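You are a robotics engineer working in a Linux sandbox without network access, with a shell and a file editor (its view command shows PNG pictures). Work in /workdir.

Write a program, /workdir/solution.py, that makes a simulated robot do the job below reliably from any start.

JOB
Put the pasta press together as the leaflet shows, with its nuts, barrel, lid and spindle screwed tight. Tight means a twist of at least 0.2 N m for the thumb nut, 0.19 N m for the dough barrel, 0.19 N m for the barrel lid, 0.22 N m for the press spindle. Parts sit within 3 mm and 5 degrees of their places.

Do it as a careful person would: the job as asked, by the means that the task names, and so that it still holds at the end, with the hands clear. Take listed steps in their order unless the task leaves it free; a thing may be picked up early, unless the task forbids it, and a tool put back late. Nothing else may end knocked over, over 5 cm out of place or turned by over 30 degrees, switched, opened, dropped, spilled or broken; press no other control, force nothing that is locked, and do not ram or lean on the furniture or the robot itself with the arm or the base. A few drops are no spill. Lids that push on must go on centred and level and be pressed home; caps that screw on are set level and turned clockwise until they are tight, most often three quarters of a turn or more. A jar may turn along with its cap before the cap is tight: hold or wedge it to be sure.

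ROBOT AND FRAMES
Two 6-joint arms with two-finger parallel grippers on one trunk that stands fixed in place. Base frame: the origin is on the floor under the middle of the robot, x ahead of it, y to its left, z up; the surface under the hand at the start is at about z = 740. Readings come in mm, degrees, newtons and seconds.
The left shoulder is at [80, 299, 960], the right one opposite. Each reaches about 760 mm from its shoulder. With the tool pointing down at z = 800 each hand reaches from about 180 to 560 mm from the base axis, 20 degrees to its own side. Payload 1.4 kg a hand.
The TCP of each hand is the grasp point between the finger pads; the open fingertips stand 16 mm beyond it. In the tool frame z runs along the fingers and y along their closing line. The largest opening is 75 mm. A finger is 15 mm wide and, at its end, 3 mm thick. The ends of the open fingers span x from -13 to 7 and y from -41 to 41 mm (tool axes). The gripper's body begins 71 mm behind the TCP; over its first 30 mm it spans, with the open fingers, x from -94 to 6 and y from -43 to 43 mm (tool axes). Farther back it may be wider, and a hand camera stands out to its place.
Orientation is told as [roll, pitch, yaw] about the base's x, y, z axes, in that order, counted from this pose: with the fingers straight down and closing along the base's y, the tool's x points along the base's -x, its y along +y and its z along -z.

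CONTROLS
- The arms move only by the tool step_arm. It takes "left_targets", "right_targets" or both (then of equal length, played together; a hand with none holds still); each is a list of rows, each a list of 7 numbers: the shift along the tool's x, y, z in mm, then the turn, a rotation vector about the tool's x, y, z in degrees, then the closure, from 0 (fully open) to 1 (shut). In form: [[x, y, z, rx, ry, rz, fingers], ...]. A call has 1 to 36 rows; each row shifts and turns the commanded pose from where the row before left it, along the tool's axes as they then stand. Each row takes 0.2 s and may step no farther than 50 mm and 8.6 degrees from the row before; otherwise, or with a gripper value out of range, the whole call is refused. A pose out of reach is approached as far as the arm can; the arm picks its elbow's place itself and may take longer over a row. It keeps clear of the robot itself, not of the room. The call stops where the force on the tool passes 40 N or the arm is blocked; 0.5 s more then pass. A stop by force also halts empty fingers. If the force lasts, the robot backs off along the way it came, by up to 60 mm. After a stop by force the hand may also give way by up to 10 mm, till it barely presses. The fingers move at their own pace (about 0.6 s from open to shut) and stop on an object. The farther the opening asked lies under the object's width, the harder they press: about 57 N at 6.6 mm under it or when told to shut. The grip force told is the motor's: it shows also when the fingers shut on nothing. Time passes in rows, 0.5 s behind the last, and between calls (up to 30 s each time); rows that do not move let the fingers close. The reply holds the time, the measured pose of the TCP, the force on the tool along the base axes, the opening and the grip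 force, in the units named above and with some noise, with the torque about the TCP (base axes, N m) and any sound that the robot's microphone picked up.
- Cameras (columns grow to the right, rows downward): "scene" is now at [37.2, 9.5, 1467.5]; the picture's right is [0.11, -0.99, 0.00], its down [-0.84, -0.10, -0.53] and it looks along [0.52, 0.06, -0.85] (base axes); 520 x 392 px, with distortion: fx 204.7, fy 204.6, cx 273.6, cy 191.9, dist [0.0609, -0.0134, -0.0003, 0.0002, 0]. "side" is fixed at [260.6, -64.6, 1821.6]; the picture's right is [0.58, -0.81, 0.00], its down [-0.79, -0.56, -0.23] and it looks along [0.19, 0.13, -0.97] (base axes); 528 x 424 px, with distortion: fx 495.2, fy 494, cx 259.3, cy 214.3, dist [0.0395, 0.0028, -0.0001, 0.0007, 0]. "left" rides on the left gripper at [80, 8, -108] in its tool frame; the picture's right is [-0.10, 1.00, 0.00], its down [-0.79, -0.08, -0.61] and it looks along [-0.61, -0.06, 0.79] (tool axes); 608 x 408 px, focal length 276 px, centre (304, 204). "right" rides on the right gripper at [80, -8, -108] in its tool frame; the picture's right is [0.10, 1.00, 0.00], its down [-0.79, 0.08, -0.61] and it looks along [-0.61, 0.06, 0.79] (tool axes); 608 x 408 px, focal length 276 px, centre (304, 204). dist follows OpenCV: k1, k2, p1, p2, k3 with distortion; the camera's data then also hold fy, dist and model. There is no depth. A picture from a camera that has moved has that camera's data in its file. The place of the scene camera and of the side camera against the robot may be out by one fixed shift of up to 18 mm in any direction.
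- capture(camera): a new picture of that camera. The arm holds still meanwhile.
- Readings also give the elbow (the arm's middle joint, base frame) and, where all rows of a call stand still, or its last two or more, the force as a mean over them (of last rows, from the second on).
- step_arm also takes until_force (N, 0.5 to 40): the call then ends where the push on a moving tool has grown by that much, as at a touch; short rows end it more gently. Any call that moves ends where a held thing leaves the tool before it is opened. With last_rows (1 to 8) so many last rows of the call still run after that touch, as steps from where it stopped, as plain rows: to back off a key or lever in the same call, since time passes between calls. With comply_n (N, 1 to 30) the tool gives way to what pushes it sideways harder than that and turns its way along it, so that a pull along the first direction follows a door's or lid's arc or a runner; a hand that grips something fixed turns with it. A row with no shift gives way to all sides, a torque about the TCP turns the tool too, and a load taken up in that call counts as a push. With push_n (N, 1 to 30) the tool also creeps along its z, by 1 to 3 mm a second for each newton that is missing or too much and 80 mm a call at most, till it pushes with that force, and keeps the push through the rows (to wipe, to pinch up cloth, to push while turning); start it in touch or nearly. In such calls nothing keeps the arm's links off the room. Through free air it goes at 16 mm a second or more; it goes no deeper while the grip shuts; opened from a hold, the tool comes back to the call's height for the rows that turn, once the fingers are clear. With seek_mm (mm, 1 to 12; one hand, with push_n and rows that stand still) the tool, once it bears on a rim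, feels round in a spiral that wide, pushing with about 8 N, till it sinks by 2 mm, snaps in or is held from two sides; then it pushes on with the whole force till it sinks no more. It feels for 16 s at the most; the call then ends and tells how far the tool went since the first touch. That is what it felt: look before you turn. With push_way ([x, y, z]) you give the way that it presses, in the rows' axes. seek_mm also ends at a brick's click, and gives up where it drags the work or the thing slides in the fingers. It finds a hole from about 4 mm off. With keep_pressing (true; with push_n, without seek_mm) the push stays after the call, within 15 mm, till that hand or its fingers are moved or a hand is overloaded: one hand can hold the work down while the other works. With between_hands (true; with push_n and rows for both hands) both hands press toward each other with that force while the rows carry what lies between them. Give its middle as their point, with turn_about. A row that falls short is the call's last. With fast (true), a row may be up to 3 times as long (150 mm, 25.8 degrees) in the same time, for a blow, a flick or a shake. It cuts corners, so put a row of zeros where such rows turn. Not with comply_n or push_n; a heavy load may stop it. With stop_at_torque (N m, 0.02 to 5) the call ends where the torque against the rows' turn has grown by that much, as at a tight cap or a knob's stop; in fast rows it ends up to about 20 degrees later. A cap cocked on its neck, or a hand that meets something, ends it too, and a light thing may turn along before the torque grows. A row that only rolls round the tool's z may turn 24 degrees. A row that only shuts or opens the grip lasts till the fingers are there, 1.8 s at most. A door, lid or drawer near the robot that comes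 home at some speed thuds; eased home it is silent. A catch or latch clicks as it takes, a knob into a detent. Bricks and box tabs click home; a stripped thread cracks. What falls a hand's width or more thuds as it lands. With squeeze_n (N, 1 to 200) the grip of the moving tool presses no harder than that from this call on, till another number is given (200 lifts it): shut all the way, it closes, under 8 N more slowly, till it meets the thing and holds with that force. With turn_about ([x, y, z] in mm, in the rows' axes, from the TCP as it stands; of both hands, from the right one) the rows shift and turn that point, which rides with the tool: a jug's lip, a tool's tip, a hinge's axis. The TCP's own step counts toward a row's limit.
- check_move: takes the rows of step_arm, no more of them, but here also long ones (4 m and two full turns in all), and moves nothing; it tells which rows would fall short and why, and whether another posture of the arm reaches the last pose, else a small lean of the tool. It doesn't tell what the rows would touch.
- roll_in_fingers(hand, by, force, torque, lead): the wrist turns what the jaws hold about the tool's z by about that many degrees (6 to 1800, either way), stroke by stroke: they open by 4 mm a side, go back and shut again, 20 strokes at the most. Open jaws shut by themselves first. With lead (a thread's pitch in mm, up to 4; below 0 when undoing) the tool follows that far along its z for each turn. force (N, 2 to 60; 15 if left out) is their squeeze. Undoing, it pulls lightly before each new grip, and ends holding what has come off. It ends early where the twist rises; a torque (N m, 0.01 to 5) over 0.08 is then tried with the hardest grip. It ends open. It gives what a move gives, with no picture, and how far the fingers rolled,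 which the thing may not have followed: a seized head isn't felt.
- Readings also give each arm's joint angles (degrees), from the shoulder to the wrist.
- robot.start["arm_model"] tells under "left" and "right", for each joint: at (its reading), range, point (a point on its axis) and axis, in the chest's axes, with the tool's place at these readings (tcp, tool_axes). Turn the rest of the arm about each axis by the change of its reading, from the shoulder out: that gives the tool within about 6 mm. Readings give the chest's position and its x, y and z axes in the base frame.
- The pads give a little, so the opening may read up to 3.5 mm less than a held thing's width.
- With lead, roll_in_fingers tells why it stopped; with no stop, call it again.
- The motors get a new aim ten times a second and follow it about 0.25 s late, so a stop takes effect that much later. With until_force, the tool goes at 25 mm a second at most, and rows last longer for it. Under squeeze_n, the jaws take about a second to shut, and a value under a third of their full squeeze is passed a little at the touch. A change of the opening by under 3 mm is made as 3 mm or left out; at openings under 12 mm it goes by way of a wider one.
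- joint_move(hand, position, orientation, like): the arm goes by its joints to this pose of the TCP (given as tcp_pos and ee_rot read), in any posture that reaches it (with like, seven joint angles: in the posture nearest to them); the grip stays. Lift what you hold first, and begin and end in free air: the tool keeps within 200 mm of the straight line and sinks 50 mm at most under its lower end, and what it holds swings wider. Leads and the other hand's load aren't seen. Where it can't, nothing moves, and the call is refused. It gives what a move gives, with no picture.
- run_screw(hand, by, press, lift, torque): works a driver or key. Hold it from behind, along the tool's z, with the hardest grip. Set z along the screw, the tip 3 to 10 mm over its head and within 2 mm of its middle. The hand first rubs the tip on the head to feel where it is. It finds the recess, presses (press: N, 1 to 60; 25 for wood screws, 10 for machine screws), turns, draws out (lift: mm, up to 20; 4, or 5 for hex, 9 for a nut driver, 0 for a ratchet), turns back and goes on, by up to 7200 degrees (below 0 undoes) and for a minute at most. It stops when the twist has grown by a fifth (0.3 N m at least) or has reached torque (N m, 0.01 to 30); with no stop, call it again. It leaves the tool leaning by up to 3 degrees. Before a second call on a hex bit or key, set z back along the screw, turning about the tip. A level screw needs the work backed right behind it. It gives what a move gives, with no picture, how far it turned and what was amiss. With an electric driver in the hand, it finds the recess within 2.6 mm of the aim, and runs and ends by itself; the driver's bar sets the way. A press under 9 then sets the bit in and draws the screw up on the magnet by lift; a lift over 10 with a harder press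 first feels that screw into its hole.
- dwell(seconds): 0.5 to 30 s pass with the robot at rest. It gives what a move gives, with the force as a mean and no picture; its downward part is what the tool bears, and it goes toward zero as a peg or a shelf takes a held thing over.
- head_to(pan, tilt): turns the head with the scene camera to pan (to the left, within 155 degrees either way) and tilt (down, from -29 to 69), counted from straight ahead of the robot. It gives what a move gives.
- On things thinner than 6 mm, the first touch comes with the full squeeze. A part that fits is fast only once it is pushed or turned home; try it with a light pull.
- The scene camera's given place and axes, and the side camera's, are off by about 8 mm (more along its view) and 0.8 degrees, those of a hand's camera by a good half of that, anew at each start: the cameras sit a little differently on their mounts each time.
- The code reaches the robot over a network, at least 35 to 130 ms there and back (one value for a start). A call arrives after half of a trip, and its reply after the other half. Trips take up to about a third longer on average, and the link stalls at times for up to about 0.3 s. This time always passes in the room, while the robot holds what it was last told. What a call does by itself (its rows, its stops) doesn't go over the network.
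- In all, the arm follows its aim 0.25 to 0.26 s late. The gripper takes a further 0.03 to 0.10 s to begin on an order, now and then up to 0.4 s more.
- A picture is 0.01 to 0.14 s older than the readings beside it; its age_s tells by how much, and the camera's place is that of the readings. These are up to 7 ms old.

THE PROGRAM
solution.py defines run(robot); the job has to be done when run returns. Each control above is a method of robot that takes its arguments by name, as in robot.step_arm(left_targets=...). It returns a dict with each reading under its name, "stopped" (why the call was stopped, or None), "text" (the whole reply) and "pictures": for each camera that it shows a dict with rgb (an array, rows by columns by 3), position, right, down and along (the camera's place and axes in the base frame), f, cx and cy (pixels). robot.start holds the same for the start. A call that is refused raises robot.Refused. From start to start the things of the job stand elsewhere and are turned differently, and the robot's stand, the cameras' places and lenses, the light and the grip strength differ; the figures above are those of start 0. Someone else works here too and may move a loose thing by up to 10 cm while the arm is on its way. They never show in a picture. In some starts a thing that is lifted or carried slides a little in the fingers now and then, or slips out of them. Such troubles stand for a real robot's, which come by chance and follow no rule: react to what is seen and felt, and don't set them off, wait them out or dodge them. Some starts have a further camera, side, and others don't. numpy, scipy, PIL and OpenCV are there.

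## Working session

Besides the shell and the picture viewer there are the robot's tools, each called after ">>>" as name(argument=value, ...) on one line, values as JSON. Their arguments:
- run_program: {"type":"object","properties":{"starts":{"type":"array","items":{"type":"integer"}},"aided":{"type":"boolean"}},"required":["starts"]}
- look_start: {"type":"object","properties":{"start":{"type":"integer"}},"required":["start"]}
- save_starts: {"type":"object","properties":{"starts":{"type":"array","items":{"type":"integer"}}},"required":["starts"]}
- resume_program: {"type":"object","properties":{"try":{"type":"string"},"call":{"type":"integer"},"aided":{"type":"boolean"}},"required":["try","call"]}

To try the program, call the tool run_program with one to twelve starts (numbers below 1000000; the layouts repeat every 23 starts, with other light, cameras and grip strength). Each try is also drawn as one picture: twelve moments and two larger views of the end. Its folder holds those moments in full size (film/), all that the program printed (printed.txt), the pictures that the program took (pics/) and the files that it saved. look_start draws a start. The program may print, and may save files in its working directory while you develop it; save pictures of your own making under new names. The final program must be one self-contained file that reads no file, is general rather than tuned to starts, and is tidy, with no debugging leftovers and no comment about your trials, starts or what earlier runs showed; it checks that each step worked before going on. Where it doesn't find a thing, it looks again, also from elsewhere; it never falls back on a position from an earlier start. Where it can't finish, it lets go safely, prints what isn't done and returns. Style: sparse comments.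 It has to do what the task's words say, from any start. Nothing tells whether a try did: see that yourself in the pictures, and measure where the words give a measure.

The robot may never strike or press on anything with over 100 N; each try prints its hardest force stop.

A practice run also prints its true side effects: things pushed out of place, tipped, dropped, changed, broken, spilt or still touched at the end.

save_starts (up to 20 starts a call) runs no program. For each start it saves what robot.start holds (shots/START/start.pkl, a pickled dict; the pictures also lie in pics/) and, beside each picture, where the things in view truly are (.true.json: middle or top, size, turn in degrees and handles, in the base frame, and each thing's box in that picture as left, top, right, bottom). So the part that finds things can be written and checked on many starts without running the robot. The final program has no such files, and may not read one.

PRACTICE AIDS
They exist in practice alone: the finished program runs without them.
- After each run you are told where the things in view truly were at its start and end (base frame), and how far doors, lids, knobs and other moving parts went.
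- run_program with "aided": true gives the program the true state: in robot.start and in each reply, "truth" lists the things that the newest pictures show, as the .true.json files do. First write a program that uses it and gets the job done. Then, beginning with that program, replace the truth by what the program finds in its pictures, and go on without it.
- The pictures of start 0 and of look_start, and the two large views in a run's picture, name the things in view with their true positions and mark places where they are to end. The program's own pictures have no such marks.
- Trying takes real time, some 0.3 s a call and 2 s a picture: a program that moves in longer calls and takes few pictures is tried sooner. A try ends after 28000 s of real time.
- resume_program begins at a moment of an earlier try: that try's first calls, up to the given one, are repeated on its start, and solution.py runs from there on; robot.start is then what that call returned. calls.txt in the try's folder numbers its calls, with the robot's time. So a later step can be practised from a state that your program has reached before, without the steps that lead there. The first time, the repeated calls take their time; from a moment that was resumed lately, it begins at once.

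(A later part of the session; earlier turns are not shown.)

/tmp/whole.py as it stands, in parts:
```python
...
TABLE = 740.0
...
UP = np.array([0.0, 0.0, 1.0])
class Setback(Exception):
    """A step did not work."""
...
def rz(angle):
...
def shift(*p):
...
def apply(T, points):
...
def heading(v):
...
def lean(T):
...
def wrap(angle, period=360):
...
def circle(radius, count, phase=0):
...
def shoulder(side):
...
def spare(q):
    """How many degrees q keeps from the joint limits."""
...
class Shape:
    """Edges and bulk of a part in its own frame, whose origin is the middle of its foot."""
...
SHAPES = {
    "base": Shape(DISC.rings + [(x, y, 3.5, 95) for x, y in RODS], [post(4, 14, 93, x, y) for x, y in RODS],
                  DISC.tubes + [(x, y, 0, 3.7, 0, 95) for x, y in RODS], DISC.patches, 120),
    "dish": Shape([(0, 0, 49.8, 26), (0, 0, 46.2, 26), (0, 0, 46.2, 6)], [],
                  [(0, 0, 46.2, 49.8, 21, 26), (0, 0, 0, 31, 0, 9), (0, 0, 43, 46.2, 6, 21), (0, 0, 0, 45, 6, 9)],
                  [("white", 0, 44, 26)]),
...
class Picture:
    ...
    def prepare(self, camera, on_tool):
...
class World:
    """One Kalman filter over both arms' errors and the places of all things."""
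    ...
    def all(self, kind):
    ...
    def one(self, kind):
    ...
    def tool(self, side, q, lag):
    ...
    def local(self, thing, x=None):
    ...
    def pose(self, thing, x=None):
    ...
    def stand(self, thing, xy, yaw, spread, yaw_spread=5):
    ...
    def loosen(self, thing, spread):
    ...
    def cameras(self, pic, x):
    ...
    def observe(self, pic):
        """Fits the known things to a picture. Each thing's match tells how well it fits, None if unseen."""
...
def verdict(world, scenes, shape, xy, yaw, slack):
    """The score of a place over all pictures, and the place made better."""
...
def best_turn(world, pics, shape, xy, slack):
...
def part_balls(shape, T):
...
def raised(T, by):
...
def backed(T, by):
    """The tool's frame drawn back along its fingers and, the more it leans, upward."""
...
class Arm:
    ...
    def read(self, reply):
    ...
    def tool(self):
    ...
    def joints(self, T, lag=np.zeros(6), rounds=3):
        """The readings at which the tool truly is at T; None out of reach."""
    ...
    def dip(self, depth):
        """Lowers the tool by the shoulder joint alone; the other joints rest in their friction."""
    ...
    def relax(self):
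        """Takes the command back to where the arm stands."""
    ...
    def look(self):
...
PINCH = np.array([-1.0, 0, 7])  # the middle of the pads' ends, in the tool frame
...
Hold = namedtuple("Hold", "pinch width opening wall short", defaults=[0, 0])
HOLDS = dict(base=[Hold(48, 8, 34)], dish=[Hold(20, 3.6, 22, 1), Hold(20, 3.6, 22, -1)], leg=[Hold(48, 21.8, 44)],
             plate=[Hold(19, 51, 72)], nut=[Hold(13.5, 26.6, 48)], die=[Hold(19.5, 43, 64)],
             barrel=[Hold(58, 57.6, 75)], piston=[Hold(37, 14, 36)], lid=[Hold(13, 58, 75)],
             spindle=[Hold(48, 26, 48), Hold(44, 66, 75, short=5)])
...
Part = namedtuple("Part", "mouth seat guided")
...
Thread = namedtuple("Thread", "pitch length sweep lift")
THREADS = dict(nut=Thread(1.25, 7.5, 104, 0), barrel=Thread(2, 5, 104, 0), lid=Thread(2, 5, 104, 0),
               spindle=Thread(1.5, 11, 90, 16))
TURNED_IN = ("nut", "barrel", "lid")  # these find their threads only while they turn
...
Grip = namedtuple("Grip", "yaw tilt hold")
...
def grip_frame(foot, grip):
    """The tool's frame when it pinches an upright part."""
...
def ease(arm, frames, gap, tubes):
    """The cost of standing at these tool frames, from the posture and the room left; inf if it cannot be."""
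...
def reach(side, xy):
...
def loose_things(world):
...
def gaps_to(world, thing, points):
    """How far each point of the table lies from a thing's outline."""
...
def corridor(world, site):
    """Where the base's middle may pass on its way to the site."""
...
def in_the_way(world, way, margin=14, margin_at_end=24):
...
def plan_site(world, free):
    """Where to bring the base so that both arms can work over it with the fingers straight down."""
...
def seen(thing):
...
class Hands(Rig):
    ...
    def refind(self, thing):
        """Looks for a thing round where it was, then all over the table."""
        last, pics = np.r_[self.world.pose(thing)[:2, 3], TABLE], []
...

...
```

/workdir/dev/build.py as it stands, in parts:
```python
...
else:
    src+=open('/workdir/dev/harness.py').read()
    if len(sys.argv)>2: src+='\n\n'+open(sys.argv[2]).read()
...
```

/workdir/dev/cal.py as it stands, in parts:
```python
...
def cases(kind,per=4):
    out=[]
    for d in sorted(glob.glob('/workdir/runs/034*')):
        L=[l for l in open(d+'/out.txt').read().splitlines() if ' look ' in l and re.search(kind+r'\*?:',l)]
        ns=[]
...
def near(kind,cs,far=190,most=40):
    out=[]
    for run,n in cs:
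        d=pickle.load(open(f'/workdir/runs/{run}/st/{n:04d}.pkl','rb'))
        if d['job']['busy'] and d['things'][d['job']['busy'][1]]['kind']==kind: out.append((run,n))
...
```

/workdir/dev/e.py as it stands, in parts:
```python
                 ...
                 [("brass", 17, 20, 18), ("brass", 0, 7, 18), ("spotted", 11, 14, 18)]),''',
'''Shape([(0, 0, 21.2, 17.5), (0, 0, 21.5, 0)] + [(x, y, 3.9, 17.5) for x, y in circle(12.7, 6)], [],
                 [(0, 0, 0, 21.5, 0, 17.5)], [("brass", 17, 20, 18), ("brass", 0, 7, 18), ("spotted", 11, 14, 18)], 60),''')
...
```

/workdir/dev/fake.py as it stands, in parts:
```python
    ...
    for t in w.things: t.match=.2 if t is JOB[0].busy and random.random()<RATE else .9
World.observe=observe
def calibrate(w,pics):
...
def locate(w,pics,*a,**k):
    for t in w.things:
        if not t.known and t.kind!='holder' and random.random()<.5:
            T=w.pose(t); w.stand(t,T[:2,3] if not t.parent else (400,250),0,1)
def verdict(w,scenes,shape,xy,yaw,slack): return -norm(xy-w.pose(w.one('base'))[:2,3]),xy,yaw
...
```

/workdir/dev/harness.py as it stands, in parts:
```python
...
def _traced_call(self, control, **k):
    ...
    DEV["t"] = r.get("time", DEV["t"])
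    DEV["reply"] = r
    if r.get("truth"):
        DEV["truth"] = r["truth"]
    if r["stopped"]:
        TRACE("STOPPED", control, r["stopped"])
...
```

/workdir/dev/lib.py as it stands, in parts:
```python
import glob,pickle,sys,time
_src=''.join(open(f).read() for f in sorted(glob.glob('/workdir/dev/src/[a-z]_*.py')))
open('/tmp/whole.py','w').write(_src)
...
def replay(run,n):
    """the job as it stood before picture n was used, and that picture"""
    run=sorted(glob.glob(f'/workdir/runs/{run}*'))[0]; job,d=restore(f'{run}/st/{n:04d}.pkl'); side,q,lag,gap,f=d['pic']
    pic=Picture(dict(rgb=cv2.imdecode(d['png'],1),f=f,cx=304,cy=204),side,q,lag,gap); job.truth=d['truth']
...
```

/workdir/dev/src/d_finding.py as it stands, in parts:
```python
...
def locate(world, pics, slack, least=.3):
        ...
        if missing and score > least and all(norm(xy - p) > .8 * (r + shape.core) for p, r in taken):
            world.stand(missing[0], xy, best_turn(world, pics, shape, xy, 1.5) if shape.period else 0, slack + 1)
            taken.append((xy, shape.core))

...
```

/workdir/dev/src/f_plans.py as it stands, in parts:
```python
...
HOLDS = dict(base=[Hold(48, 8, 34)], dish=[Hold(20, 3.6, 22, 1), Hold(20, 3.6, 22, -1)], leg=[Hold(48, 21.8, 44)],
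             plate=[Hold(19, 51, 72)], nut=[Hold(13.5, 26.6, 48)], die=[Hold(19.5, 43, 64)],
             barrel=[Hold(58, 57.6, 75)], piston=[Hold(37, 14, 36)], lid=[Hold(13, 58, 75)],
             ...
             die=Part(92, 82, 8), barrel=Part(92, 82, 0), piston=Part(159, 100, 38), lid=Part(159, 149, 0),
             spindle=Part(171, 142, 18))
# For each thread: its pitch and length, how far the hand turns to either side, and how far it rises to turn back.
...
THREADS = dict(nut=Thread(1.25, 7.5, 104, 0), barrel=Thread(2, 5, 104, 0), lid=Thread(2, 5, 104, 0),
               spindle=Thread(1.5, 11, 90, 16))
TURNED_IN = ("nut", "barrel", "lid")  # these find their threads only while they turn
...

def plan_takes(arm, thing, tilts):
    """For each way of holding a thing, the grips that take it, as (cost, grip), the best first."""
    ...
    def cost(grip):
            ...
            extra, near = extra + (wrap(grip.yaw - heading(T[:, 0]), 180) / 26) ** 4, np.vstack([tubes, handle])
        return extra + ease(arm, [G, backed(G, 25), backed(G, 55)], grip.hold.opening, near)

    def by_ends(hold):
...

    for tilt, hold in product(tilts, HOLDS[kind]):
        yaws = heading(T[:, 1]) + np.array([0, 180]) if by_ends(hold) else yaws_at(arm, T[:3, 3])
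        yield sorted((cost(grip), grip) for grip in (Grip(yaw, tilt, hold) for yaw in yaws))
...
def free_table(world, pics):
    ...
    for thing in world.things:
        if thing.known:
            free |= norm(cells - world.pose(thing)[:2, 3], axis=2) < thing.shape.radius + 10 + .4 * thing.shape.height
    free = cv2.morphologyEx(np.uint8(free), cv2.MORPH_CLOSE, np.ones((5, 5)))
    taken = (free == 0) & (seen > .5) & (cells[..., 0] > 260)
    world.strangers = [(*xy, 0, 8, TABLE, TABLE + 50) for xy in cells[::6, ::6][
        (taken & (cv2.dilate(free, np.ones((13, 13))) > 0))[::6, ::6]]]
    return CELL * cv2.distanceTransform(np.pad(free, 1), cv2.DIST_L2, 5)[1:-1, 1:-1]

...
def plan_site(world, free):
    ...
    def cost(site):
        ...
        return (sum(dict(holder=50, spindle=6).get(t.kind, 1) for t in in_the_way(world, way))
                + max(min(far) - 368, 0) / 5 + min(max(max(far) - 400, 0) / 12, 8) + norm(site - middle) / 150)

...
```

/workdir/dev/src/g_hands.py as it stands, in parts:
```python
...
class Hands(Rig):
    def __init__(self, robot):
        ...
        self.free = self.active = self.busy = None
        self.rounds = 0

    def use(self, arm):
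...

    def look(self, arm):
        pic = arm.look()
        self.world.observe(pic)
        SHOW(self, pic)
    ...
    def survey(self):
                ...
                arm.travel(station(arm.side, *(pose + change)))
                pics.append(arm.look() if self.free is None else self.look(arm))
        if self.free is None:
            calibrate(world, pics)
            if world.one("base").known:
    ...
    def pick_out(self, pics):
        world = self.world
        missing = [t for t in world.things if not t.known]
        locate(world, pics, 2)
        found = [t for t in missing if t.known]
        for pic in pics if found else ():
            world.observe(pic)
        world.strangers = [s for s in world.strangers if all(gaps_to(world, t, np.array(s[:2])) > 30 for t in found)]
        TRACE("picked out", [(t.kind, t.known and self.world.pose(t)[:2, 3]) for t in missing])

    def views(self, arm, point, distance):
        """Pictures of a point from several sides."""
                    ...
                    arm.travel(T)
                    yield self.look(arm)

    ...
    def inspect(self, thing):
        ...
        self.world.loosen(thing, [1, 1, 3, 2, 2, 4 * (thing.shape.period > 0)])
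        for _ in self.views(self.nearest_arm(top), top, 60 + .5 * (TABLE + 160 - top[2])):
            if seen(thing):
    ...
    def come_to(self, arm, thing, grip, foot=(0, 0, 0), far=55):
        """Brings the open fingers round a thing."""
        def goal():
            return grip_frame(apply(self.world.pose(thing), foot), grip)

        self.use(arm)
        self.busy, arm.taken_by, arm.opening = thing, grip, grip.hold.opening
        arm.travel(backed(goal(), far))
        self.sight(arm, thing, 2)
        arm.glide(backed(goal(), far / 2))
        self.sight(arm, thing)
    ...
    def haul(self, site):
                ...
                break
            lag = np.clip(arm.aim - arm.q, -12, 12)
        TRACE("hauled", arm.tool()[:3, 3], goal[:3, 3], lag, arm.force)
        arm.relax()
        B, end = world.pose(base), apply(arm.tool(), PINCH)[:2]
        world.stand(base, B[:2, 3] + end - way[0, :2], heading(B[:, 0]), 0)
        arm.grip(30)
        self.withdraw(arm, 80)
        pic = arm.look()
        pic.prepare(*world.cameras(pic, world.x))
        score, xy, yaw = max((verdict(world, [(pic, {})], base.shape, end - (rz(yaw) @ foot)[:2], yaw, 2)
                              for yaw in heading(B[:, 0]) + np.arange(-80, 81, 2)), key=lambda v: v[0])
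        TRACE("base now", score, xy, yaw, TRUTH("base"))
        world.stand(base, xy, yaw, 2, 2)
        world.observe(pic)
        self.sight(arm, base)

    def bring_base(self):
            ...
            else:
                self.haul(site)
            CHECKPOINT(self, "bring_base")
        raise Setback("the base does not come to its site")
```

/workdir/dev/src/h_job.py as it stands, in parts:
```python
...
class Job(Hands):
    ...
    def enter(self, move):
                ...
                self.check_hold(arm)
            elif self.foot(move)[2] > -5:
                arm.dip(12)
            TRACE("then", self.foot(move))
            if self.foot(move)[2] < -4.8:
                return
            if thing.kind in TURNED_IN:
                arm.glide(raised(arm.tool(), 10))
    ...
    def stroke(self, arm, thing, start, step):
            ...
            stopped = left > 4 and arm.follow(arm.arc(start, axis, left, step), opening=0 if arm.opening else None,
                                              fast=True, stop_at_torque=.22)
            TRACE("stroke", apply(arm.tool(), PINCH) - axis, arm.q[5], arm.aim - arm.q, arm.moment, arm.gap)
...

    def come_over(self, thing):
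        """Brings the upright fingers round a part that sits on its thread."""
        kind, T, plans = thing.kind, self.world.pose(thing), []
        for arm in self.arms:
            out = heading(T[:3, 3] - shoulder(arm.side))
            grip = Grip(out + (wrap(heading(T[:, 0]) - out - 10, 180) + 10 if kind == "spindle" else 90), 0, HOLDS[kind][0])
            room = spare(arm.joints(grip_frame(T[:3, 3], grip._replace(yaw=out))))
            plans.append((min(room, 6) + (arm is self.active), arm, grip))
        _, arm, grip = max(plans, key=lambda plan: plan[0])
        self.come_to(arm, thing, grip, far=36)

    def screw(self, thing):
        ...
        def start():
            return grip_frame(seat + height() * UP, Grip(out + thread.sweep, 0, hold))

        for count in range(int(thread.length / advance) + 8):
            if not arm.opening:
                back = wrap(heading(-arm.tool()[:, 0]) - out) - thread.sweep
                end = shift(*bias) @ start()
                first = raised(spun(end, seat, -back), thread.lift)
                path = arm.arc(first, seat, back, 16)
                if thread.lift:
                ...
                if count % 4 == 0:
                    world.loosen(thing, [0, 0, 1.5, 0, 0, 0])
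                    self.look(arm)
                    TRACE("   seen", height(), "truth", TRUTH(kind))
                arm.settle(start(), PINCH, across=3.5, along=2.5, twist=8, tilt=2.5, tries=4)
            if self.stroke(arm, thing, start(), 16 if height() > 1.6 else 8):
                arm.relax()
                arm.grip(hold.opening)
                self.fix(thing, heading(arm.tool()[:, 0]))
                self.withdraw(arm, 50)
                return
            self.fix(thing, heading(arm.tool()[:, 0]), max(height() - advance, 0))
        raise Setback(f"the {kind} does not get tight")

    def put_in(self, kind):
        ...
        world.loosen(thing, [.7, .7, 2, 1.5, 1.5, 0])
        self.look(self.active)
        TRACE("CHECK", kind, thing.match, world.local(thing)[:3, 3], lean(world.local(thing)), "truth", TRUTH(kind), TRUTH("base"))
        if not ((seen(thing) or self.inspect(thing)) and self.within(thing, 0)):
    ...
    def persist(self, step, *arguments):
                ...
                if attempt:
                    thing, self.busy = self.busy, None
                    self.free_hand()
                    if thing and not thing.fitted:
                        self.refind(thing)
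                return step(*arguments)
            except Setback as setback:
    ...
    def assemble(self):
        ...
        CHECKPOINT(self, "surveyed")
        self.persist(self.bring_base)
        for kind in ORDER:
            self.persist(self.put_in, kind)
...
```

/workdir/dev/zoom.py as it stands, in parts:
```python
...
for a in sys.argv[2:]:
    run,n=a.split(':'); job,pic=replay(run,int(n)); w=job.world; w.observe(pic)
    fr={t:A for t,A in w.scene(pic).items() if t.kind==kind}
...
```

```bash
cd /workdir/dev; cat > sub.py <<'EOF'
def sub(f,a,b):
    f=f if f.startswith('/') else '/workdir/dev/'+(f if '.' in f else 'src/'+f+'.py')
    s=open(f).read(); assert s.count(a)==1,(f,s.count(a),a); open(f,'w').write(s.replace(a,b))
EOF
python e.py; sed -i "s#        d=pickle.load(open(f'/workdir/runs/{run}/st/{n:04d}.pkl','rb'))#        if not glob.glob(f'/workdir/runs/{run}/st/{n:04d}.pkl'): continue\n&#" cal.py; sed -i "s#run=sorted(glob.glob(f'/workdir/runs/{run}\*'))\[0\]#run=f'/workdir/runs/{run}'#" lib.py; python - <<'EOF'
from cal import *
cs=near('die',cases('die'),most=24); print(len(cs)); pickle.dump(cs,open('/tmp/cs.pkl','wb'))
def die(R=21.2,r=3.9,c=12.7,z=17.5,Rf=21.5): return Shape([(0,0,R,z),(0,0,Rf,0)]+[(x,y,r,z) for x,y in circle(c,6)],[],[(0,0,0,21.5,0,17.5)],SHAPES['die'].patches,60)
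for k,vs in dict(c=(12.4,12.7,13,13.3),r=(3.6,3.9,4.2),R=(20.6,21.2,21.8),z=(17,17.5,18)).items():
    print(k,[(v,score('die',die(**{k:v}),cs).round(3).tolist()) for v in vs])
EOF
```

```text
24
c [(12.4, [0.808, 0.614]), (12.7, [0.814, 0.614]), (13, [0.793, 0.606]), (13.3, [0.728, 0.585])]
r [(3.6, [0.749, 0.6]), (3.9, [0.814, 0.614]), (4.2, [0.81, 0.614])]
R [(20.6, [0.794, 0.61]), (21.2, [0.814, 0.614]), (21.8, [0.747, 0.605])]
z [(17, [0.85, 0.658]), (17.5, [0.814, 0.614]), (18, [0.813, 0.615])]
```

```bash
cd /workdir/dev; sed -i 's/(0, 0, 21.2, 17.5), (0, 0, 21.5, 0)\] + \[(x, y, 3.9, 17.5) for x, y in circle(12.7, 6)/(0, 0, 21, 17.5), (0, 0, 21.5, 0)] + [(x, y, 4, 17.5) for x, y in circle(12.5, 6)/' src/b_shapes.py; python - <<'EOF'
from cal import *
cs=pickle.load(open('/tmp/cs.pkl','rb'))
print(score('die',SHAPES['die'],cs+[('034_start5',622),('034_start10',907)],True))
for s,n in ((10,907),(0,1208),(12,761),(15,760),(19,655),(2,847),(21,722),(22,683),(3,709),(5,652),(7,816)):
    out=[]
    for sg in (0,5,10):
        job,pic=replay(f'034_start{s}',n); w=job.world; t=w.one('die'); w.loosen(t,[0,0,0,sg,sg,3]); w.find_heading(pic,t); w.observe(pic)
        out.append(f'{t.match:.2f} z{w.local(t)[2,3]:.1f} lean{lean(w.local(t)):.1f}')
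    print(s,' | '.join(out))
EOF
```

```text
034_start0 1183 [0.9  0.71] None
034_start0 1198 [0.78 0.58] 1
034_start10 877 [0.9  0.79] None
034_start10 896 [0.96 0.71] 1
034_start12 738 [0.85 0.65] None
034_start12 750 [0.58 0.45] 1
034_start15 738 [0.88 0.64] None
034_start15 748 [0.61 0.49] 1
034_start19 76 [0.98 0.8 ] None
034_start19 88 [0.87 0.62] -1
034_start19 636 [0.84 0.62] None
034_start19 646 [0.79 0.58] -1
034_start2 817 [0.78 0.62] None
034_start2 836 [0.78 0.59] 1
034_start21 703 [0.92 0.63] None
034_start21 716 [0.72 0.52] 1
034_start22 664 [0.91 0.67] None
034_start22 677 [0.77 0.54] 1
034_start3 691 [0.82 0.55] None
034_start3 703 [0.79 0.58] 1
034_start5 631 [0.9  0.68] None
034_start5 642 [0.68 0.53] 1
034_start7 792 [0.91 0.67] None
034_start7 803 [0.72 0.57] 1
034_start5 622 [0.87 0.63] None
034_start10 907 [0.39 0.25] press
[0.8 0.6]
10 0.38 z82.0 lean0.1 | 0.42 z82.0 lean0.1 | 0.38 z82.0 lean0.1
0 0.89 z81.9 lean1.4 | 0.91 z81.9 lean2.1 | 0.91 z81.8 lean2.5
12 0.86 z82.7 lean1.0 | 0.89 z82.7 lean1.7 | 0.90 z82.5 lean2.0
15 0.85 z82.3 lean1.6 | 0.86 z82.5 lean2.7 | 0.87 z82.4 lean2.6
19 0.98 z81.2 lean0.9 | 0.98 z81.0 lean1.8 | 0.98 z81.2 lean1.6
2 0.90 z82.2 lean1.6 | 0.94 z82.1 lean2.8 | 0.94 z82.0 lean3.0
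21 0.94 z82.7 lean0.8 | 0.93 z82.7 lean2.3 | 0.94 z82.7 lean2.9
22 0.91 z82.0 lean1.1 | 0.88 z82.1 lean1.9 | 0.94 z82.0 lean2.2
3 0.85 z82.6 lean0.8 | 0.89 z82.6 lean2.6 | 0.89 z82.7 lean2.5
5 0.95 z82.1 lean1.1 | 0.93 z82.1 lean1.8 | 0.94 z82.1 lean2.0
7 0.90 z82.1 lean1.1 | 0.88 z82.1 lean2.2 | 0.87 z82.2 lean2.7
```

```bash
cd /workdir/dev; sed -i 's/w=job.world; w.observe(pic)$/w=job.world\n    if job.busy and job.busy.kind==kind and kind in ("die","spindle"): w.loosen(job.busy,[.7,.7,.7,1,1,3]); w.find_heading(pic,job.busy)\n    w.observe(pic)/' zoom.py; python zoom.py die 034_start12:750 034_start15:748 034_start5:642 034_start21:716 034_start7:803
```

```text
(no output)
```

View /tmp/a.png

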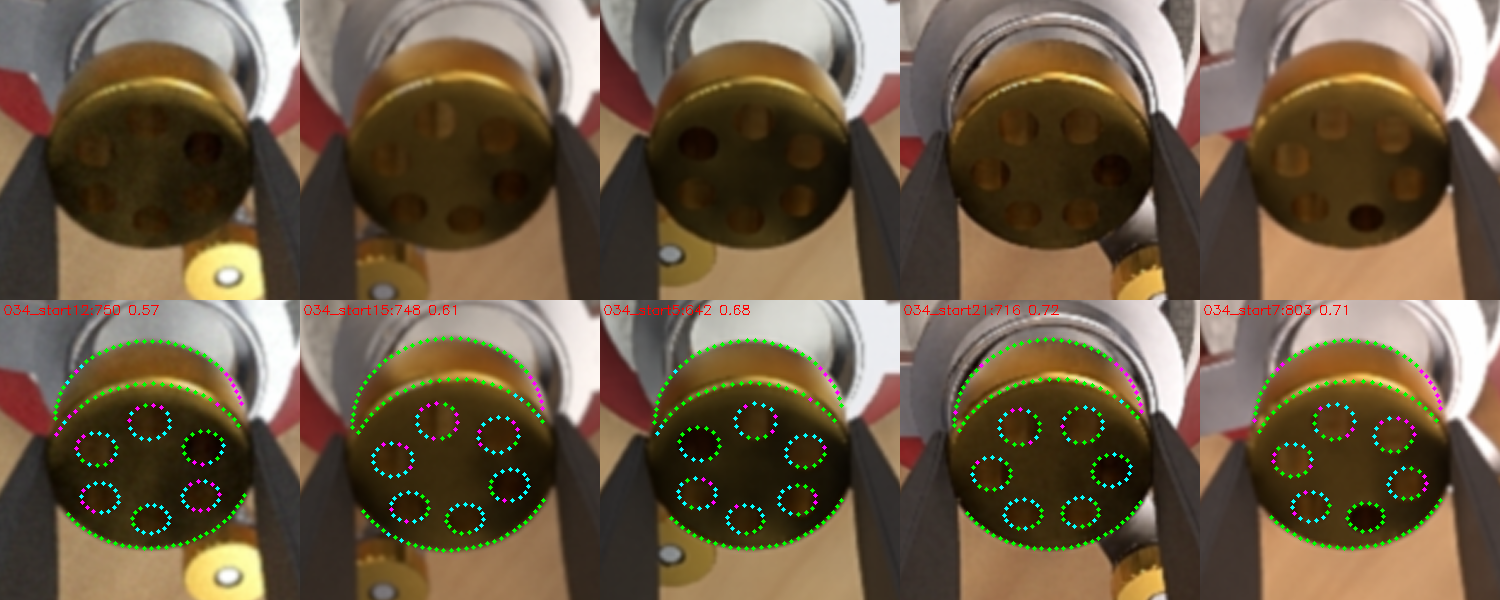

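```bash
cd /workdir/dev; cat > e.py <<'EOF'
from sub import sub
sub('c_vision','''        return offsets, np.clip((b - 3) / 12, 0, 1) * peak[i, j]''','''        return offsets, np.clip((b - 2.5) / (2 + colours.mean((1, 2)) / 13), 0, 1) * peak[i, j]''')
EOF
cat > reg.py <<'EOF'
from lib import *
import re
for d in sorted(glob.glob('/workdir/runs/034*')):
    L=open(d+'/out.txt').read().splitlines(); run=d.split('/')[-1]; done=set()
    for i,l in enumerate(L):
        if 'SETBACK' in l and 'where it was' in l and l.split('SETBACK')[1] not in done:
            done.add(l.split('SETBACK')[1]); n=int([x for x in L[:i] if ' look ' in x][-1].split()[1][1:])
            job,pic=replay(run,n); t=job.busy; xy=job.world.pose(t)[:2,3]; job.world.observe(pic)
            tr=min((norm(truth_of(u)[1]-xy) for u in job.truth if NAME.get(u['name'])==t.kind),default=99)
            print(f'{run[9:]}:{n} {t.kind} {t.match or 0:.2f} off {tr:.0f}',end=' | ')
print()
for run,n in [('034_start12',750),('034_start15',748),('034_start5',642),('034_start10',907)]:
    job,pic=replay(run,n); w=job.world; t=job.busy; w.loosen(t,[.7,.7,.7,1,1,3]); w.find_heading(pic,t); w.observe(pic); print(round(t.match,2),end=' ')
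print()
EOF
python reg.py; python e.py; python reg.py
```

```text
10:157 dish 0.02 off 66 | 12:250 nut 0.00 off 71 | 15:58 nut 0.45 off 2 | 2:124 base 0.19 off 25 | 2:1066 spindle 0.44 off 4 | 22:102 base 0.47 off 3 | 3:80 nut 0.00 off 73 | 5:254 nut 0.00 off 65 | 5:622 die 0.26 off 5 | 5:870 spindle 0.00 off 60 | 7:96 base 0.21 off 10 | 7:818 barrel 0.21 off 52 | 
0.57 0.61 0.68 0.4 
10:157 dish 0.03 off 66 | 12:250 nut 0.00 off 71 | 15:58 nut 0.65 off 2 | 2:124 base 0.22 off 25 | 2:1066 spindle 0.48 off 4 | 22:102 base 0.47 off 3 | 3:80 nut 0.01 off 73 | 5:254 nut 0.00 off 65 | 5:622 die 0.29 off 5 | 5:870 spindle 0.00 off 60 | 7:96 base 0.23 off 10 | 7:818 barrel 0.20 off 52 | 
0.72 0.79 0.82 0.44 
```

```bash
cd /workdir/dev; cat > e.py <<'EOF'
from sub import sub
# plans
sub('f_plans','plate=[Hold(19, 51, 72)]','plate=[Hold(19.5, 51, 61)]')
sub('f_plans','spindle=Part(171, 142, 18))','spindle=Part(171, 145, 18))')
sub('f_plans','spindle=Thread(1.5, 11, 90, 16))','spindle=Thread(1.5, 8.3, 90, 16))')
sub('f_plans','''        return extra + ease(arm, [G, backed(G, 25), backed(G, 55)], grip.hold.opening, near)
''','''        return extra + max(ease(arm, [G, backed(G, 25), backed(G, 55)], grip.hold.opening, near),
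                           ease(arm, [G, raised(G, 25)], grip.hold.width, tubes))
''')
sub('f_plans','''    for tilt, hold in product(tilts, HOLDS[kind]):
''','''    for tilt, hold in product(() if overhung(world, thing) else tilts, HOLDS[kind]):
''')
sub('f_plans','''def plan_takes(''','''def overhung(world, thing):
    """Whether a rising part would meet the handle of the standing spindle."""
    spindle, rim = world.one("spindle"), part_balls(thing.shape, world.pose(thing))[:, :2]
    return thing is not spindle and spindle in loose_things(world) and gaps_to(world, spindle, rim).min() < 6


def plan_takes(''')
sub('f_plans','''max(min(far) - 368, 0) / 5 + min(max(max(far) - 400, 0) / 12, 8)''','''max(min(far) - 360, 0) / 5 + min(max(max(far) - 405, 0) / 12, 8)''')
sub('d_finding','''            world.stand(missing[0], xy, best_turn(world, pics, shape, xy, 1.5) if shape.period else 0, slack + 1)
''','''            yaw = heading(world.pose(missing[0])[:, 0])
            if shape.period:
                yaw += wrap(best_turn(world, pics, shape, xy, 1.5) - yaw, shape.period)
            world.stand(missing[0], xy, yaw, slack + 1)
''')
# hands
sub('g_hands','''    def look(self, arm):
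        pic = arm.look()
''','''    def look(self, arm, turned=None):
        """Takes a picture and learns from it; one thing in it may have been turned."""
        pic = arm.look()
        if turned and turned.shape.period and turned.kind != "base":
            self.world.find_heading(pic, turned)
''')
sub('g_hands','''    def views(self, arm, point, distance):''','''    def views(self, arm, point, distance, turned=None):''')
sub('g_hands','''                    yield self.look(arm)''','''                    yield self.look(arm, turned)''')
sub('g_hands','''60 + .5 * (TABLE + 160 - top[2])):''','''60 + .5 * (TABLE + 160 - top[2]), thing):''')
sub('g_hands','''        self.look(arm)
        if not seen(thing):
            raise Setback(f"the {thing.kind} is not where it was")''','''        self.look(arm, spread and thing)
        if not seen(thing):
            raise Setback(f"the {thing.kind} is not where it was")''')
sub('g_hands','''lag = np.clip(arm.aim - arm.q, -12, 12)''','''lag = np.clip(arm.aim - arm.q, -15, 15)''')
sub('g_hands','''        B, end = world.pose(base), apply(arm.tool(), PINCH)[:2]
        world.stand(base, B[:2, 3] + end - way[0, :2], heading(B[:, 0]), 0)
        arm.grip(30)
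        self.withdraw(arm, 80)
        pic = arm.look()
        pic.prepare(*world.cameras(pic, world.x))
        score, xy, yaw = max((verdict(world, [(pic, {})], base.shape, end - (rz(yaw) @ foot)[:2], yaw, 2)
                              for yaw in heading(B[:, 0]) + np.arange(-80, 81, 2)), key=lambda v: v[0])
        TRACE("base now", score, xy, yaw, TRUTH("base"))
        world.stand(base, xy, yaw, 2, 2)
        world.observe(pic)
        self.sight(arm, base)
''','''        B = world.pose(base)
        world.stand(base, B[:2, 3] + apply(arm.tool(), PINCH)[:2] - way[0, :2], heading(B[:, 0]), 0)
        arm.grip(30)
        self.withdraw(arm, 80)
        self.refind(base)
        TRACE("base now", world.pose(base)[:2, 3], heading(world.pose(base)[:, 0]), TRUTH("base"))
''')
sub('g_hands','''        world = self.world
        site = plan_site(world, self.free)
        TRACE("SITE", site, [t.kind for t in in_the_way(world, corridor(world, site))])
        for _ in range(14):
            if norm(world.pose(world.one("base"))[:2, 3] - site) < 12:
                return
            way = corridor(world, site)
''','''        world, base, site = self.world, self.world.one("base"), None
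        for _ in range(14):
            if not base.known:
                raise Setback("the base was not found")
            middle = world.pose(base)[:2, 3]
            near, far = sorted(reach(side, middle) for side in (1, -1))
            if middle[0] > 255 and 300 < near < 378 + 3 * max(self.hauls - 4, 0) and far < 405 + 15 * self.hauls:
                return
            site = plan_site(world, self.free) if site is None else site
            way = corridor(world, site)
            TRACE("SITE", site, [t.kind for t in in_the_way(world, way)])
''')
sub('g_hands','''                self.haul(site)
''','''                self.hauls += 1
                self.haul(site)
''')
sub('g_hands','''        self.rounds = 0
''','''        self.rounds = self.hauls = 0
''')
# job
sub('h_job','''            elif self.foot(move)[2] > -5:
                arm.dip(12)
            TRACE("then", self.foot(move))
            if self.foot(move)[2] < -4.8:
                return
''','''            elif self.foot(move)[2] > -8:
                arm.dip(12)
            TRACE("then", self.foot(move))
            if self.foot(move)[2] < (-5.2 if thing.kind in TURNED_IN else -7.5):
                return
''')
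sub('h_job','fast=True, stop_at_torque=.22)','fast=True, stop_at_torque=.25 + step / 80)')
sub('h_job','''    def come_over(self, thing):
        """Brings the upright fingers round a part that sits on its thread."""
        kind, T, plans = thing.kind, self.world.pose(thing), []
        for arm in self.arms:
            out = heading(T[:3, 3] - shoulder(arm.side))
            grip = Grip(out + (wrap(heading(T[:, 0]) - out - 10, 180) + 10 if kind == "spindle" else 90), 0, HOLDS[kind][0])
            room = spare(arm.joints(grip_frame(T[:3, 3], grip._replace(yaw=out))))
            plans.append((min(room, 6) + (arm is self.active), arm, grip))
        _, arm, grip = max(plans, key=lambda plan: plan[0])
        self.come_to(arm, thing, grip, far=36)
''','''    def first_grip(self, arm, thing):
        """The grip with which a stroke begins; on the spindle, the fingers lie beside the handle."""
        T = self.world.pose(thing)
        out = heading(T[:3, 3] - shoulder(arm.side))
        aside = wrap(heading(T[:, 0]) - out - 14, 180) + 14 if thing.kind == "spindle" else THREADS[thing.kind].sweep
        return Grip(out + aside, 0, HOLDS[thing.kind][0])

    def come_over(self, thing):
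        """Brings the upright fingers round a part that sits on its thread."""
        def room(arm):
            foot = self.world.pose(thing)[:3, 3]
            grip = Grip(heading(foot - shoulder(arm.side)), 0, HOLDS[thing.kind][0])
            return min(spare(arm.joints(grip_frame(foot, grip))), 6) + (arm is self.active)

        self.sight(self.active, thing, .5)
        arm = max(self.arms, key=room)
        self.come_to(arm, thing, self.first_grip(arm, thing), far=36)
''')
sub('h_job','''            return grip_frame(seat + height() * UP, Grip(out + thread.sweep, 0, hold))
''','''            return grip_frame(seat + height() * UP, self.first_grip(arm, thing))
''')
sub('h_job','''                back = wrap(heading(-arm.tool()[:, 0]) - out) - thread.sweep
                end = shift(*bias) @ start()
''','''                end = shift(*bias) @ start()
                back = wrap(heading(-arm.tool()[:, 0]) - out) - wrap(heading(-end[:, 0]) - out)
''')
sub('h_job','''                    world.loosen(thing, [0, 0, 1.5, 0, 0, 0])
                    self.look(arm)
''','''                    world.loosen(thing, [0, 0, 1.5, 0, 0, 0])
                    self.look(arm, thing)
''')
sub('h_job','''            if self.stroke(arm, thing, start(), 16 if height() > 1.6 else 8):
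                arm.relax()
                arm.grip(hold.opening)
                self.fix(thing, heading(arm.tool()[:, 0]))
                self.withdraw(arm, 50)
                return
            self.fix(thing, heading(arm.tool()[:, 0]), max(height() - advance, 0))
''','''            ahead = heading(world.pose(thing)[:, 0]) - heading(arm.tool()[:, 0])
            tight = self.stroke(arm, thing, start(), 16 if height() > 1.6 else 8)
            self.fix(thing, heading(arm.tool()[:, 0]) + ahead, 0 if tight else max(height() - advance, 0))
            if tight:
                arm.relax()
                arm.grip(hold.opening)
                self.withdraw(arm, 50)
                return
''')
sub('h_job','''        self.look(self.active)
        TRACE("CHECK"''','''        self.look(self.active, thing)
        TRACE("CHECK"''')
sub('h_job','''        world = self.world
        things = [t for t in world.all(kind) if t.known and not t.fitted]
''','''        world = self.world
        if not any(leg.fitted for leg in world.all("leg")):
            self.bring_base()
        things = [t for t in world.all(kind) if t.known and not t.fitted]
''')
sub('h_job','''        self.persist(self.bring_base)
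        for kind''','''        self.persist(self.bring_base)
        for kind''')
EOF
python e.py; cat t6.py
```

```text
from lib import *
for s in map(int,sys.argv[1:]):
    pics,truth=load_old(f'../runs/008_start{s}'); pics=[p for p in pics if p.gap>70]; w=World(); t0=time.time(); TR.clear()
    calibrate(w,pics)
    est=[(t.kind,w.pose(t)) for t in w.things if t.known]
    A=np.array([[T[:2,3],min((xy for k2,xy,_ in truth if k2==k),key=lambda p:norm(p-T[:2,3]))] for k,T in est])
    good=norm(A[:,0]-A[:,1],axis=1)<25; m=A[good].mean(0); a,b=A[good,0]-m[0],A[good,1]-m[1]; th=np.degrees(np.arctan2((a[:,0]*b[:,1]-a[:,1]*b[:,0]).sum(),(a*b).sum()))
    al=lambda p:(np.asarray(p)-m[0])@rz(th)[:2,:2].T+m[1]; err=norm(al(A[:,0])-A[:,1],axis=1)
    ye={k:round(wrap(heading(T[:,0])+th-[y for k2,_,y in truth if k2==k][0],SHAPES[k].period),1) for k,T in est if SHAPES[k].period}
    print(s,'t',round(time.time()-t0),'missing',[t.kind for t in w.things if not t.known],'gauge',m[1]-m[0],round(th,2),'err',err.max().round(1),[(k,e.round(1)) for (k,_),e in zip(est,err) if e>1.5],{k:float(v) for k,v in ye.items()})
    continue
    for t in TR:
        if t[0]=='candidate':
            hit=[i for i,(k,xy,_) in enumerate(truth) if k==t[1] and norm(al(t[3])-xy)<12]
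            if hit: tp[t[1],hit[0]]=max(tp.get((t[1],hit[0]),0),t[2])
            else:
                near=min(truth,key=lambda u:norm(al(t[3])-u[1])); key=t[1]+'@'+(near[0] if norm(al(t[3])-near[1])<45 else str(t[3].round())); fp[key]=max(fp.get(key,0),t[2])
    print('    low true',[(k[0],float(v)) for k,v in sorted(tp.items(),key=lambda kv:kv[1])[:4]],'high false',[(k,float(v)) for k,v in sorted(fp.items(),key=lambda kv:-kv[1])[:4]])
```

```bash
cd /workdir/dev; cat > e.py <<'EOF'
from sub import sub
sub('g_hands','''            if thing.known:
                return
        self.survey()
''','''            if thing.known:
                return
        self.survey()
        if not thing.known:
            self.busy = thing
            raise Setback(f"the {thing.kind} was not found")
''')
sub('g_hands','''            if not base.known:
                raise Setback("the base was not found")
''','')
sub('h_job','''        things = [t for t in world.all(kind) if t.known and not t.fitted]
        if not things:
            self.survey()
            raise Setback(f"a {kind} was not found")
''','''        things = [t for t in world.all(kind) if not t.fitted]
''')
sub('h_job','''                    thing, self.busy = self.busy, None
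                    self.free_hand()
                    if thing and not thing.fitted:
                        self.refind(thing)
''','''                    self.free_hand()
                    if self.busy and not self.busy.fitted:
                        self.refind(self.busy)
''')
sub('g_hands','''            self.busy = thing
            raise Setback(f"the {thing.kind} was not found")''','''            raise Setback(f"the {thing.kind} was not found")''')
sub('harness.py','''    DEV["reply"] = r
''','''    DEV["reply"] = r
    if DEV["t"] > DEV.get("cap", 1950):
        raise RuntimeError("TIME CAP")
''')
EOF
python e.py; (python t6.py 0 1 2 3 4 5 2>&1 | cut -c1-200 &  python t6.py 6 7 8 9 10 11 2>&1 | cut -c1-200; wait); ls ../runs | grep ^008 | tr '\n' ' '
```

```text
0 t 42 missing [] gauge [-8.52 -0.06] 0.3 err 1.1 [] {'base': 0.0, 'plate': 0.5, 'die': 0.5, 'spindle': 0.4}
1 t 40 missing [] gauge [-3.92 -3.94] -0.17 err 1.5 [('spindle', 1.5)] {'base': -0.5, 'plate': 0.5, 'die': 0.6, 'spindle': 0.2}
2 t 44 missing [] gauge [-4.63 -2.2 ] 0.15 err 1.2 [] {'base': -0.3, 'plate': -0.1, 'die': 0.3, 'spindle': -1.0}
3 t 41 missing [] gauge [ 4.68 -4.67] -0.17 err 1.4 [] {'base': 0.2, 'plate': 0.2, 'die': -0.2, 'spindle': 0.1}
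4 t 45 missing [] gauge [ 7.44 -3.36] 0.04 err 1.4 [] {'base': 0.2, 'plate': 0.1, 'die': -0.2, 'spindle': 0.2}
5 t 45 missing [] gauge [ 0.15 -0.07] 0.04 err 1.6 [('nut', 1.6)] {'base': -0.1, 'plate': -0.3, 'die': 0.0, 'spindle': 0.4}
6 t 44 missing [] gauge [-6.43  0.11] 0.02 err 1.1 [] {'base': -0.3, 'plate': 0.5, 'die': 0.4, 'spindle': -0.8}
7 t 43 missing [] gauge [ 2.35 -2.86] -0.19 err 1.3 [] {'base': -0.0, 'plate': -0.3, 'die': -0.1, 'spindle': 0.8}
8 t 37 missing [] gauge [ 1.12 -0.88] -0.09 err 1.4 [] {'base': 0.2, 'plate': 0.4, 'die': -0.2, 'spindle': -17.2}
9 t 43 missing [] gauge [ 5.17 -4.22] -0.14 err 1.3 [] {'base': -0.3, 'plate': 0.4, 'die': -0.1, 'spindle': 0.3}
10 t 47 missing [] gauge [ 1.08 -1.42] 0.08 err 1.9 [('spindle', 1.9)] {'base': -0.2, 'plate': -0.2, 'die': 0.6, 'spindle': -8.7}
11 t 45 missing [] gauge [7.64 5.89] 0.53 err 1.6 [('barrel', 1.6)] {'base': 0.1, 'plate': 0.4, 'die': -0.3, 'spindle': -2.7}
008_start0 008_start1 008_start10 008_start11 008_start2 008_start3 008_start4 008_start5 008_start6 008_start7 008_start8 008_start9 
```

```bash
cd /workdir/dev; cat > e.py <<'EOF'
from sub import sub
sub('g_hands','''        def goal():
            return grip_frame(apply(self.world.pose(thing), foot), grip)

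        self.use(arm)
''','''        def goal():
            T = self.world.pose(thing)
            turned = wrap(heading(T[:, 0]) - planned, 180) if thing.kind == "spindle" else 0
            return grip_frame(apply(T, foot), grip._replace(yaw=grip.yaw + turned))

        planned = heading(self.world.pose(thing)[:, 0])
        self.use(arm)
''')
sub('fake.py','''            T=w.pose(t); w.stand(t,T[:2,3] if not t.parent else (400,250),0,1)''','''            T=w.pose(t); w.stand(t,T[:2,3] if not t.parent else (400,250),heading(T[:,0]),1)''')
sub('fake.py',"t.kind!='holder' and random.random()<.5","t.kind!='holder' and random.random()<.8")
sub('fake.py','''World.observe=observe''','''World.observe=observe; World.find_heading=lambda *a:None''')
EOF
python e.py; python build.py dev; (for l in 8 1 14; do python fake.py $l 2>&1 | tail -3; done & for l in 22 5; do python fake.py $l .03 2>&1 | tail -3; done; wait); grep -h "base now" /tmp/fake8/out.txt | head
```

```text
Setback: the spindle is not where it was
The pasta press is put together.
sim time 1011
RuntimeError: TIME CAP

sim time 1952
Setback: the plate slipped out
The pasta press is put together.
sim time 773
The pasta press is put together.
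sim time 967
Stopping: too many setbacks
Not done: nut, die, barrel, piston, lid, spindle
sim time 875
115s #93 base now [300.06 -26.53] -97.0 
```

```bash
cd /workdir/dev; for l in 1 14 8; do echo == $l; grep "SETBACK\|ASIDE\|SITE\|base now\|INSERT\|CAP" /tmp/fake$l/out.txt | sed 's/hold=Hold([^)]*)//g; s/\([0-9]\.[0-9]\)[0-9]*/\1/g' | cut -c1-130 | tail -12; done
```

```text
== 1
360s #283 INSERT leg 2 0.8 right Grip(yaw=-16.3, tilt=30, ) Grip(yaw=40.2, tilt=30, )
392s #310 INSERT plate 0 0.3 right Grip(yaw=-37.3, tilt=20, ) Grip(yaw=72.6, tilt=20, )
445s #362 INSERT nut 2 0.5 right Grip(yaw=-0.2, tilt=0, ) Grip(yaw=112.2, tilt=0, )
506s #400 INSERT nut 0 0.8 right Grip(yaw=-15.8, tilt=0, ) Grip(yaw=128.7, tilt=0, )
562s #434 INSERT nut 1 0.8 right Grip(yaw=-9.1, tilt=0, ) Grip(yaw=126.6, tilt=0, )
617s #468 INSERT die 0 2.7 left Grip(yaw=-26.4, tilt=10, ) Grip(yaw=-56.3, tilt=10, )
648s #493 ASIDE barrel 0.6 right Grip(yaw=23.8, tilt=30, ) Grip(yaw=22.0, tilt=30, ) [ 455. -140.]
681s #516 INSERT barrel 0 0.3 right Grip(yaw=22.0, tilt=0, ) Grip(yaw=122.4, tilt=0, )
740s #553 INSERT piston 0 2.0 left Grip(yaw=-23.0, tilt=10, ) Grip(yaw=-56.3, tilt=10, )
770s #578 ASIDE lid 6.0 left Grip(yaw=-18.1, tilt=30, ) Grip(yaw=-28.7, tilt=30, ) [425. 100.]
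792s #596 INSERT lid 0 1.3 left Grip(yaw=-28.7, tilt=0, ) Grip(yaw=15.6, tilt=0, )
870s #658 INSERT spindle 0 4.0 right Grip(yaw=24.9, tilt=45, ) Grip(yaw=50.4, tilt=45, )
== 14
795s #729 ASIDE nut inf left None None None
795s #729 ASIDE spindle 0.0 right Grip(yaw=20.1, tilt=10, ) Grip(yaw=20.1, tilt=10, ) [ 455. -155.]
810s #747 INSERT nut 2 inf left None None
810s #747 SETBACK there is no way to put the nut in
823s #756 ASIDE nut inf left None None None
823s #756 ASIDE spindle 0.0 right Grip(yaw=20.1, tilt=10, ) Grip(yaw=20.1, tilt=10, ) [ 455. -155.]
840s #774 ASIDE nut inf left None None None
840s #774 ASIDE spindle 0.0 right Grip(yaw=20.0, tilt=10, ) Grip(yaw=20.1, tilt=10, ) [ 455. -155.]
854s #792 ASIDE nut inf left None None None
854s #792 ASIDE spindle 0.0 right Grip(yaw=20.1, tilt=10, ) Grip(yaw=20.1, tilt=10, ) [ 455. -155.]
869s #810 INSERT nut 2 inf left None None
869s #810 SETBACK there is no way to put the nut in
== 8
1023s #858 SETBACK the barrel does not go in
1046s #874 INSERT barrel 0 0.3 left Grip(yaw=-27.7, tilt=0, ) Grip(yaw=18.3, tilt=0, )
1287s #1089 SETBACK the barrel does not go in
1305s #1103 INSERT barrel 0 0.3 left Grip(yaw=-27.7, tilt=0, ) Grip(yaw=18.3, tilt=0, )
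1543s #1320 SETBACK the barrel does not go in
1566s #1336 INSERT barrel 0 0.3 left Grip(yaw=-27.7, tilt=0, ) Grip(yaw=18.3, tilt=0, )
1804s #1553 SETBACK the barrel does not go in
1823s #1567 INSERT barrel 0 0.3 left Grip(yaw=-27.7, tilt=0, ) Grip(yaw=18.3, tilt=0, )
    raise RuntimeError("TIME CAP")
RuntimeError: TIME CAP
    raise RuntimeError("TIME CAP")
RuntimeError: TIME CAP
```

```bash
cd /workdir/dev; grep "SETBACK\|ASIDE\|SITE\|base now\|INSERT\|CAP" /tmp/fake14/out.txt | sed 's/hold=Hold([^)]*)//g; s/\([0-9]\.[0-9]\)[0-9]*/\1/g' | cut -c1-130 | head -24; grep -A4 "peck barrel" /tmp/fake8/out.txt | head -12 | cut -c1-150; python - <<'EOF'
from lib import *
print([(NAME[t['name']],t['centre'][:2]) for t in layout(14) if t['name'] in NAME])
EOF
```

```text
62s #47 SITE [290.  30.] ['dish', 'nut']
62s #47 ASIDE nut 0.0 left Grip(yaw=-49.0, tilt=10, ) Grip(yaw=-12.0, tilt=10, ) [365. 235.]
87s #70 SITE [290.  30.] ['dish']
87s #70 ASIDE dish 0.0 right Grip(yaw=78.1, tilt=10, ) Grip(yaw=23.9, tilt=10, ) [ 365. -365.]
116s #90 SITE [290.  30.] []
153s #120 base now [306.5 -25.4] -90.0 
153s #120 INSERT dish 0 0.5 right Grip(yaw=23.6, tilt=10, ) Grip(yaw=84.0, tilt=10, )
184s #147 INSERT leg 2 0.0 right Grip(yaw=6.3, tilt=10, ) Grip(yaw=45.5, tilt=10, )
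212s #174 INSERT leg 0 0.0 right Grip(yaw=15.7, tilt=10, ) Grip(yaw=29.2, tilt=10, )
239s #201 INSERT leg 1 0.4 left Grip(yaw=-7.1, tilt=20, ) Grip(yaw=-51.4, tilt=20, )
275s #230 INSERT plate 0 0.9 right Grip(yaw=27.7, tilt=30, ) Grip(yaw=27.7, tilt=30, )
336s #284 INSERT nut 0 0.8 left Grip(yaw=-12.1, tilt=0, ) Grip(yaw=25.8, tilt=0, )
420s #348 INSERT nut 1 1.3 right Grip(yaw=-67.5, tilt=0, ) Grip(yaw=129.2, tilt=0, )
491s #388 ASIDE nut inf left None None None
491s #388 ASIDE spindle 0.1 right Grip(yaw=-16.5, tilt=10, ) Grip(yaw=20.1, tilt=10, ) [ 455. -155.]
510s #406 ASIDE nut inf left None None None
510s #406 ASIDE spindle 0.0 right Grip(yaw=20.1, tilt=10, ) Grip(yaw=20.1, tilt=10, ) [ 455. -155.]
524s #424 ASIDE nut inf left None None None
524s #424 ASIDE spindle 0.0 right Grip(yaw=20.1, tilt=10, ) Grip(yaw=20.1, tilt=10, ) [ 455. -155.]
538s #442 INSERT nut 2 inf left None None
538s #442 SETBACK there is no way to put the nut in
547s #449 ASIDE nut inf left None None None
547s #449 ASIDE spindle 0.0 right Grip(yaw=20.1, tilt=10, ) Grip(yaw=20.1, tilt=10, ) [ 455. -155.]
564s #467 ASIDE nut inf left None None None
545s #430 peck barrel (0, 0) [ 1.56 -1.77  5.54] [-0.46  0.57 -4.12] lean 0.93 [-0.    1.19 -0.84  0.3   0.56  0.01]
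548s #431 stroke [ 4.24 -2.88 63.76] 98.08 [-0.3  -1.68  0.9  -1.4  -1.04  0.95] [0 0 0] 57.1
548s #432 look base:0.90 dish:0.90 leg:0.90 leg:0.90 leg:0.90 plate:0.90 nut:0.90 nut:0.90 nut:0.90 die:0.90 barrel*:0.90 piston:0.90 lid:0.90 spindle
548s #432 held 0.9 [-1.02 -0.04 65.5 ] [0. 0. 0.] 57.1 truth 
548s #432 then [ 5.19 -3.71 -4.72]
--
585s #468 peck barrel (0, 0) [-1.86 -3.68  5.59] [-3.05 -0.75 -4.17] lean 1.01 [ 0.    1.19 -0.84  0.3   0.58  0.  ]
588s #469 stroke [ 4.24 -2.88 63.76] 98.08 [-0.3  -1.68  0.9  -1.4  -1.04  0.95] [0 0 0] 57.1
588s #470 look base:0.90 dish:0.90 leg:0.90 leg:0.90 leg:0.90 plate:0.90 nut:0.90 nut:0.90 nut:0.90 die:0.90 barrel*:0.90 piston:0.90 lid:0.90 spindle
588s #470 held 0.9 [-1.02 -0.04 65.5 ] [0. 0. 0.] 57.1 truth 
588s #470 then [ 5.19 -3.71 -4.72]
--
[('base', [520.0, 70.0]), ('dish', [347.0, 97.0]), ('plate', [634.0, -143.0]), ('leg', [611.0, 231.0]), ('leg', [516.0, -171.0]), ('leg', [427.0, -259.0]), ('die', [381.0, 415.0]), ('piston', [239.0, 199.0]), ('barrel', [664.0, 46.0]), ('lid', [471.0, 426.0]), ('spindle', [418.0, -81.0]), ('nut', [262.0, -95.0]), ('nut', [322.0, -2.0]), ('nut', [515.0, -53.0]), ('holder', [525.0, -265.0])]
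```

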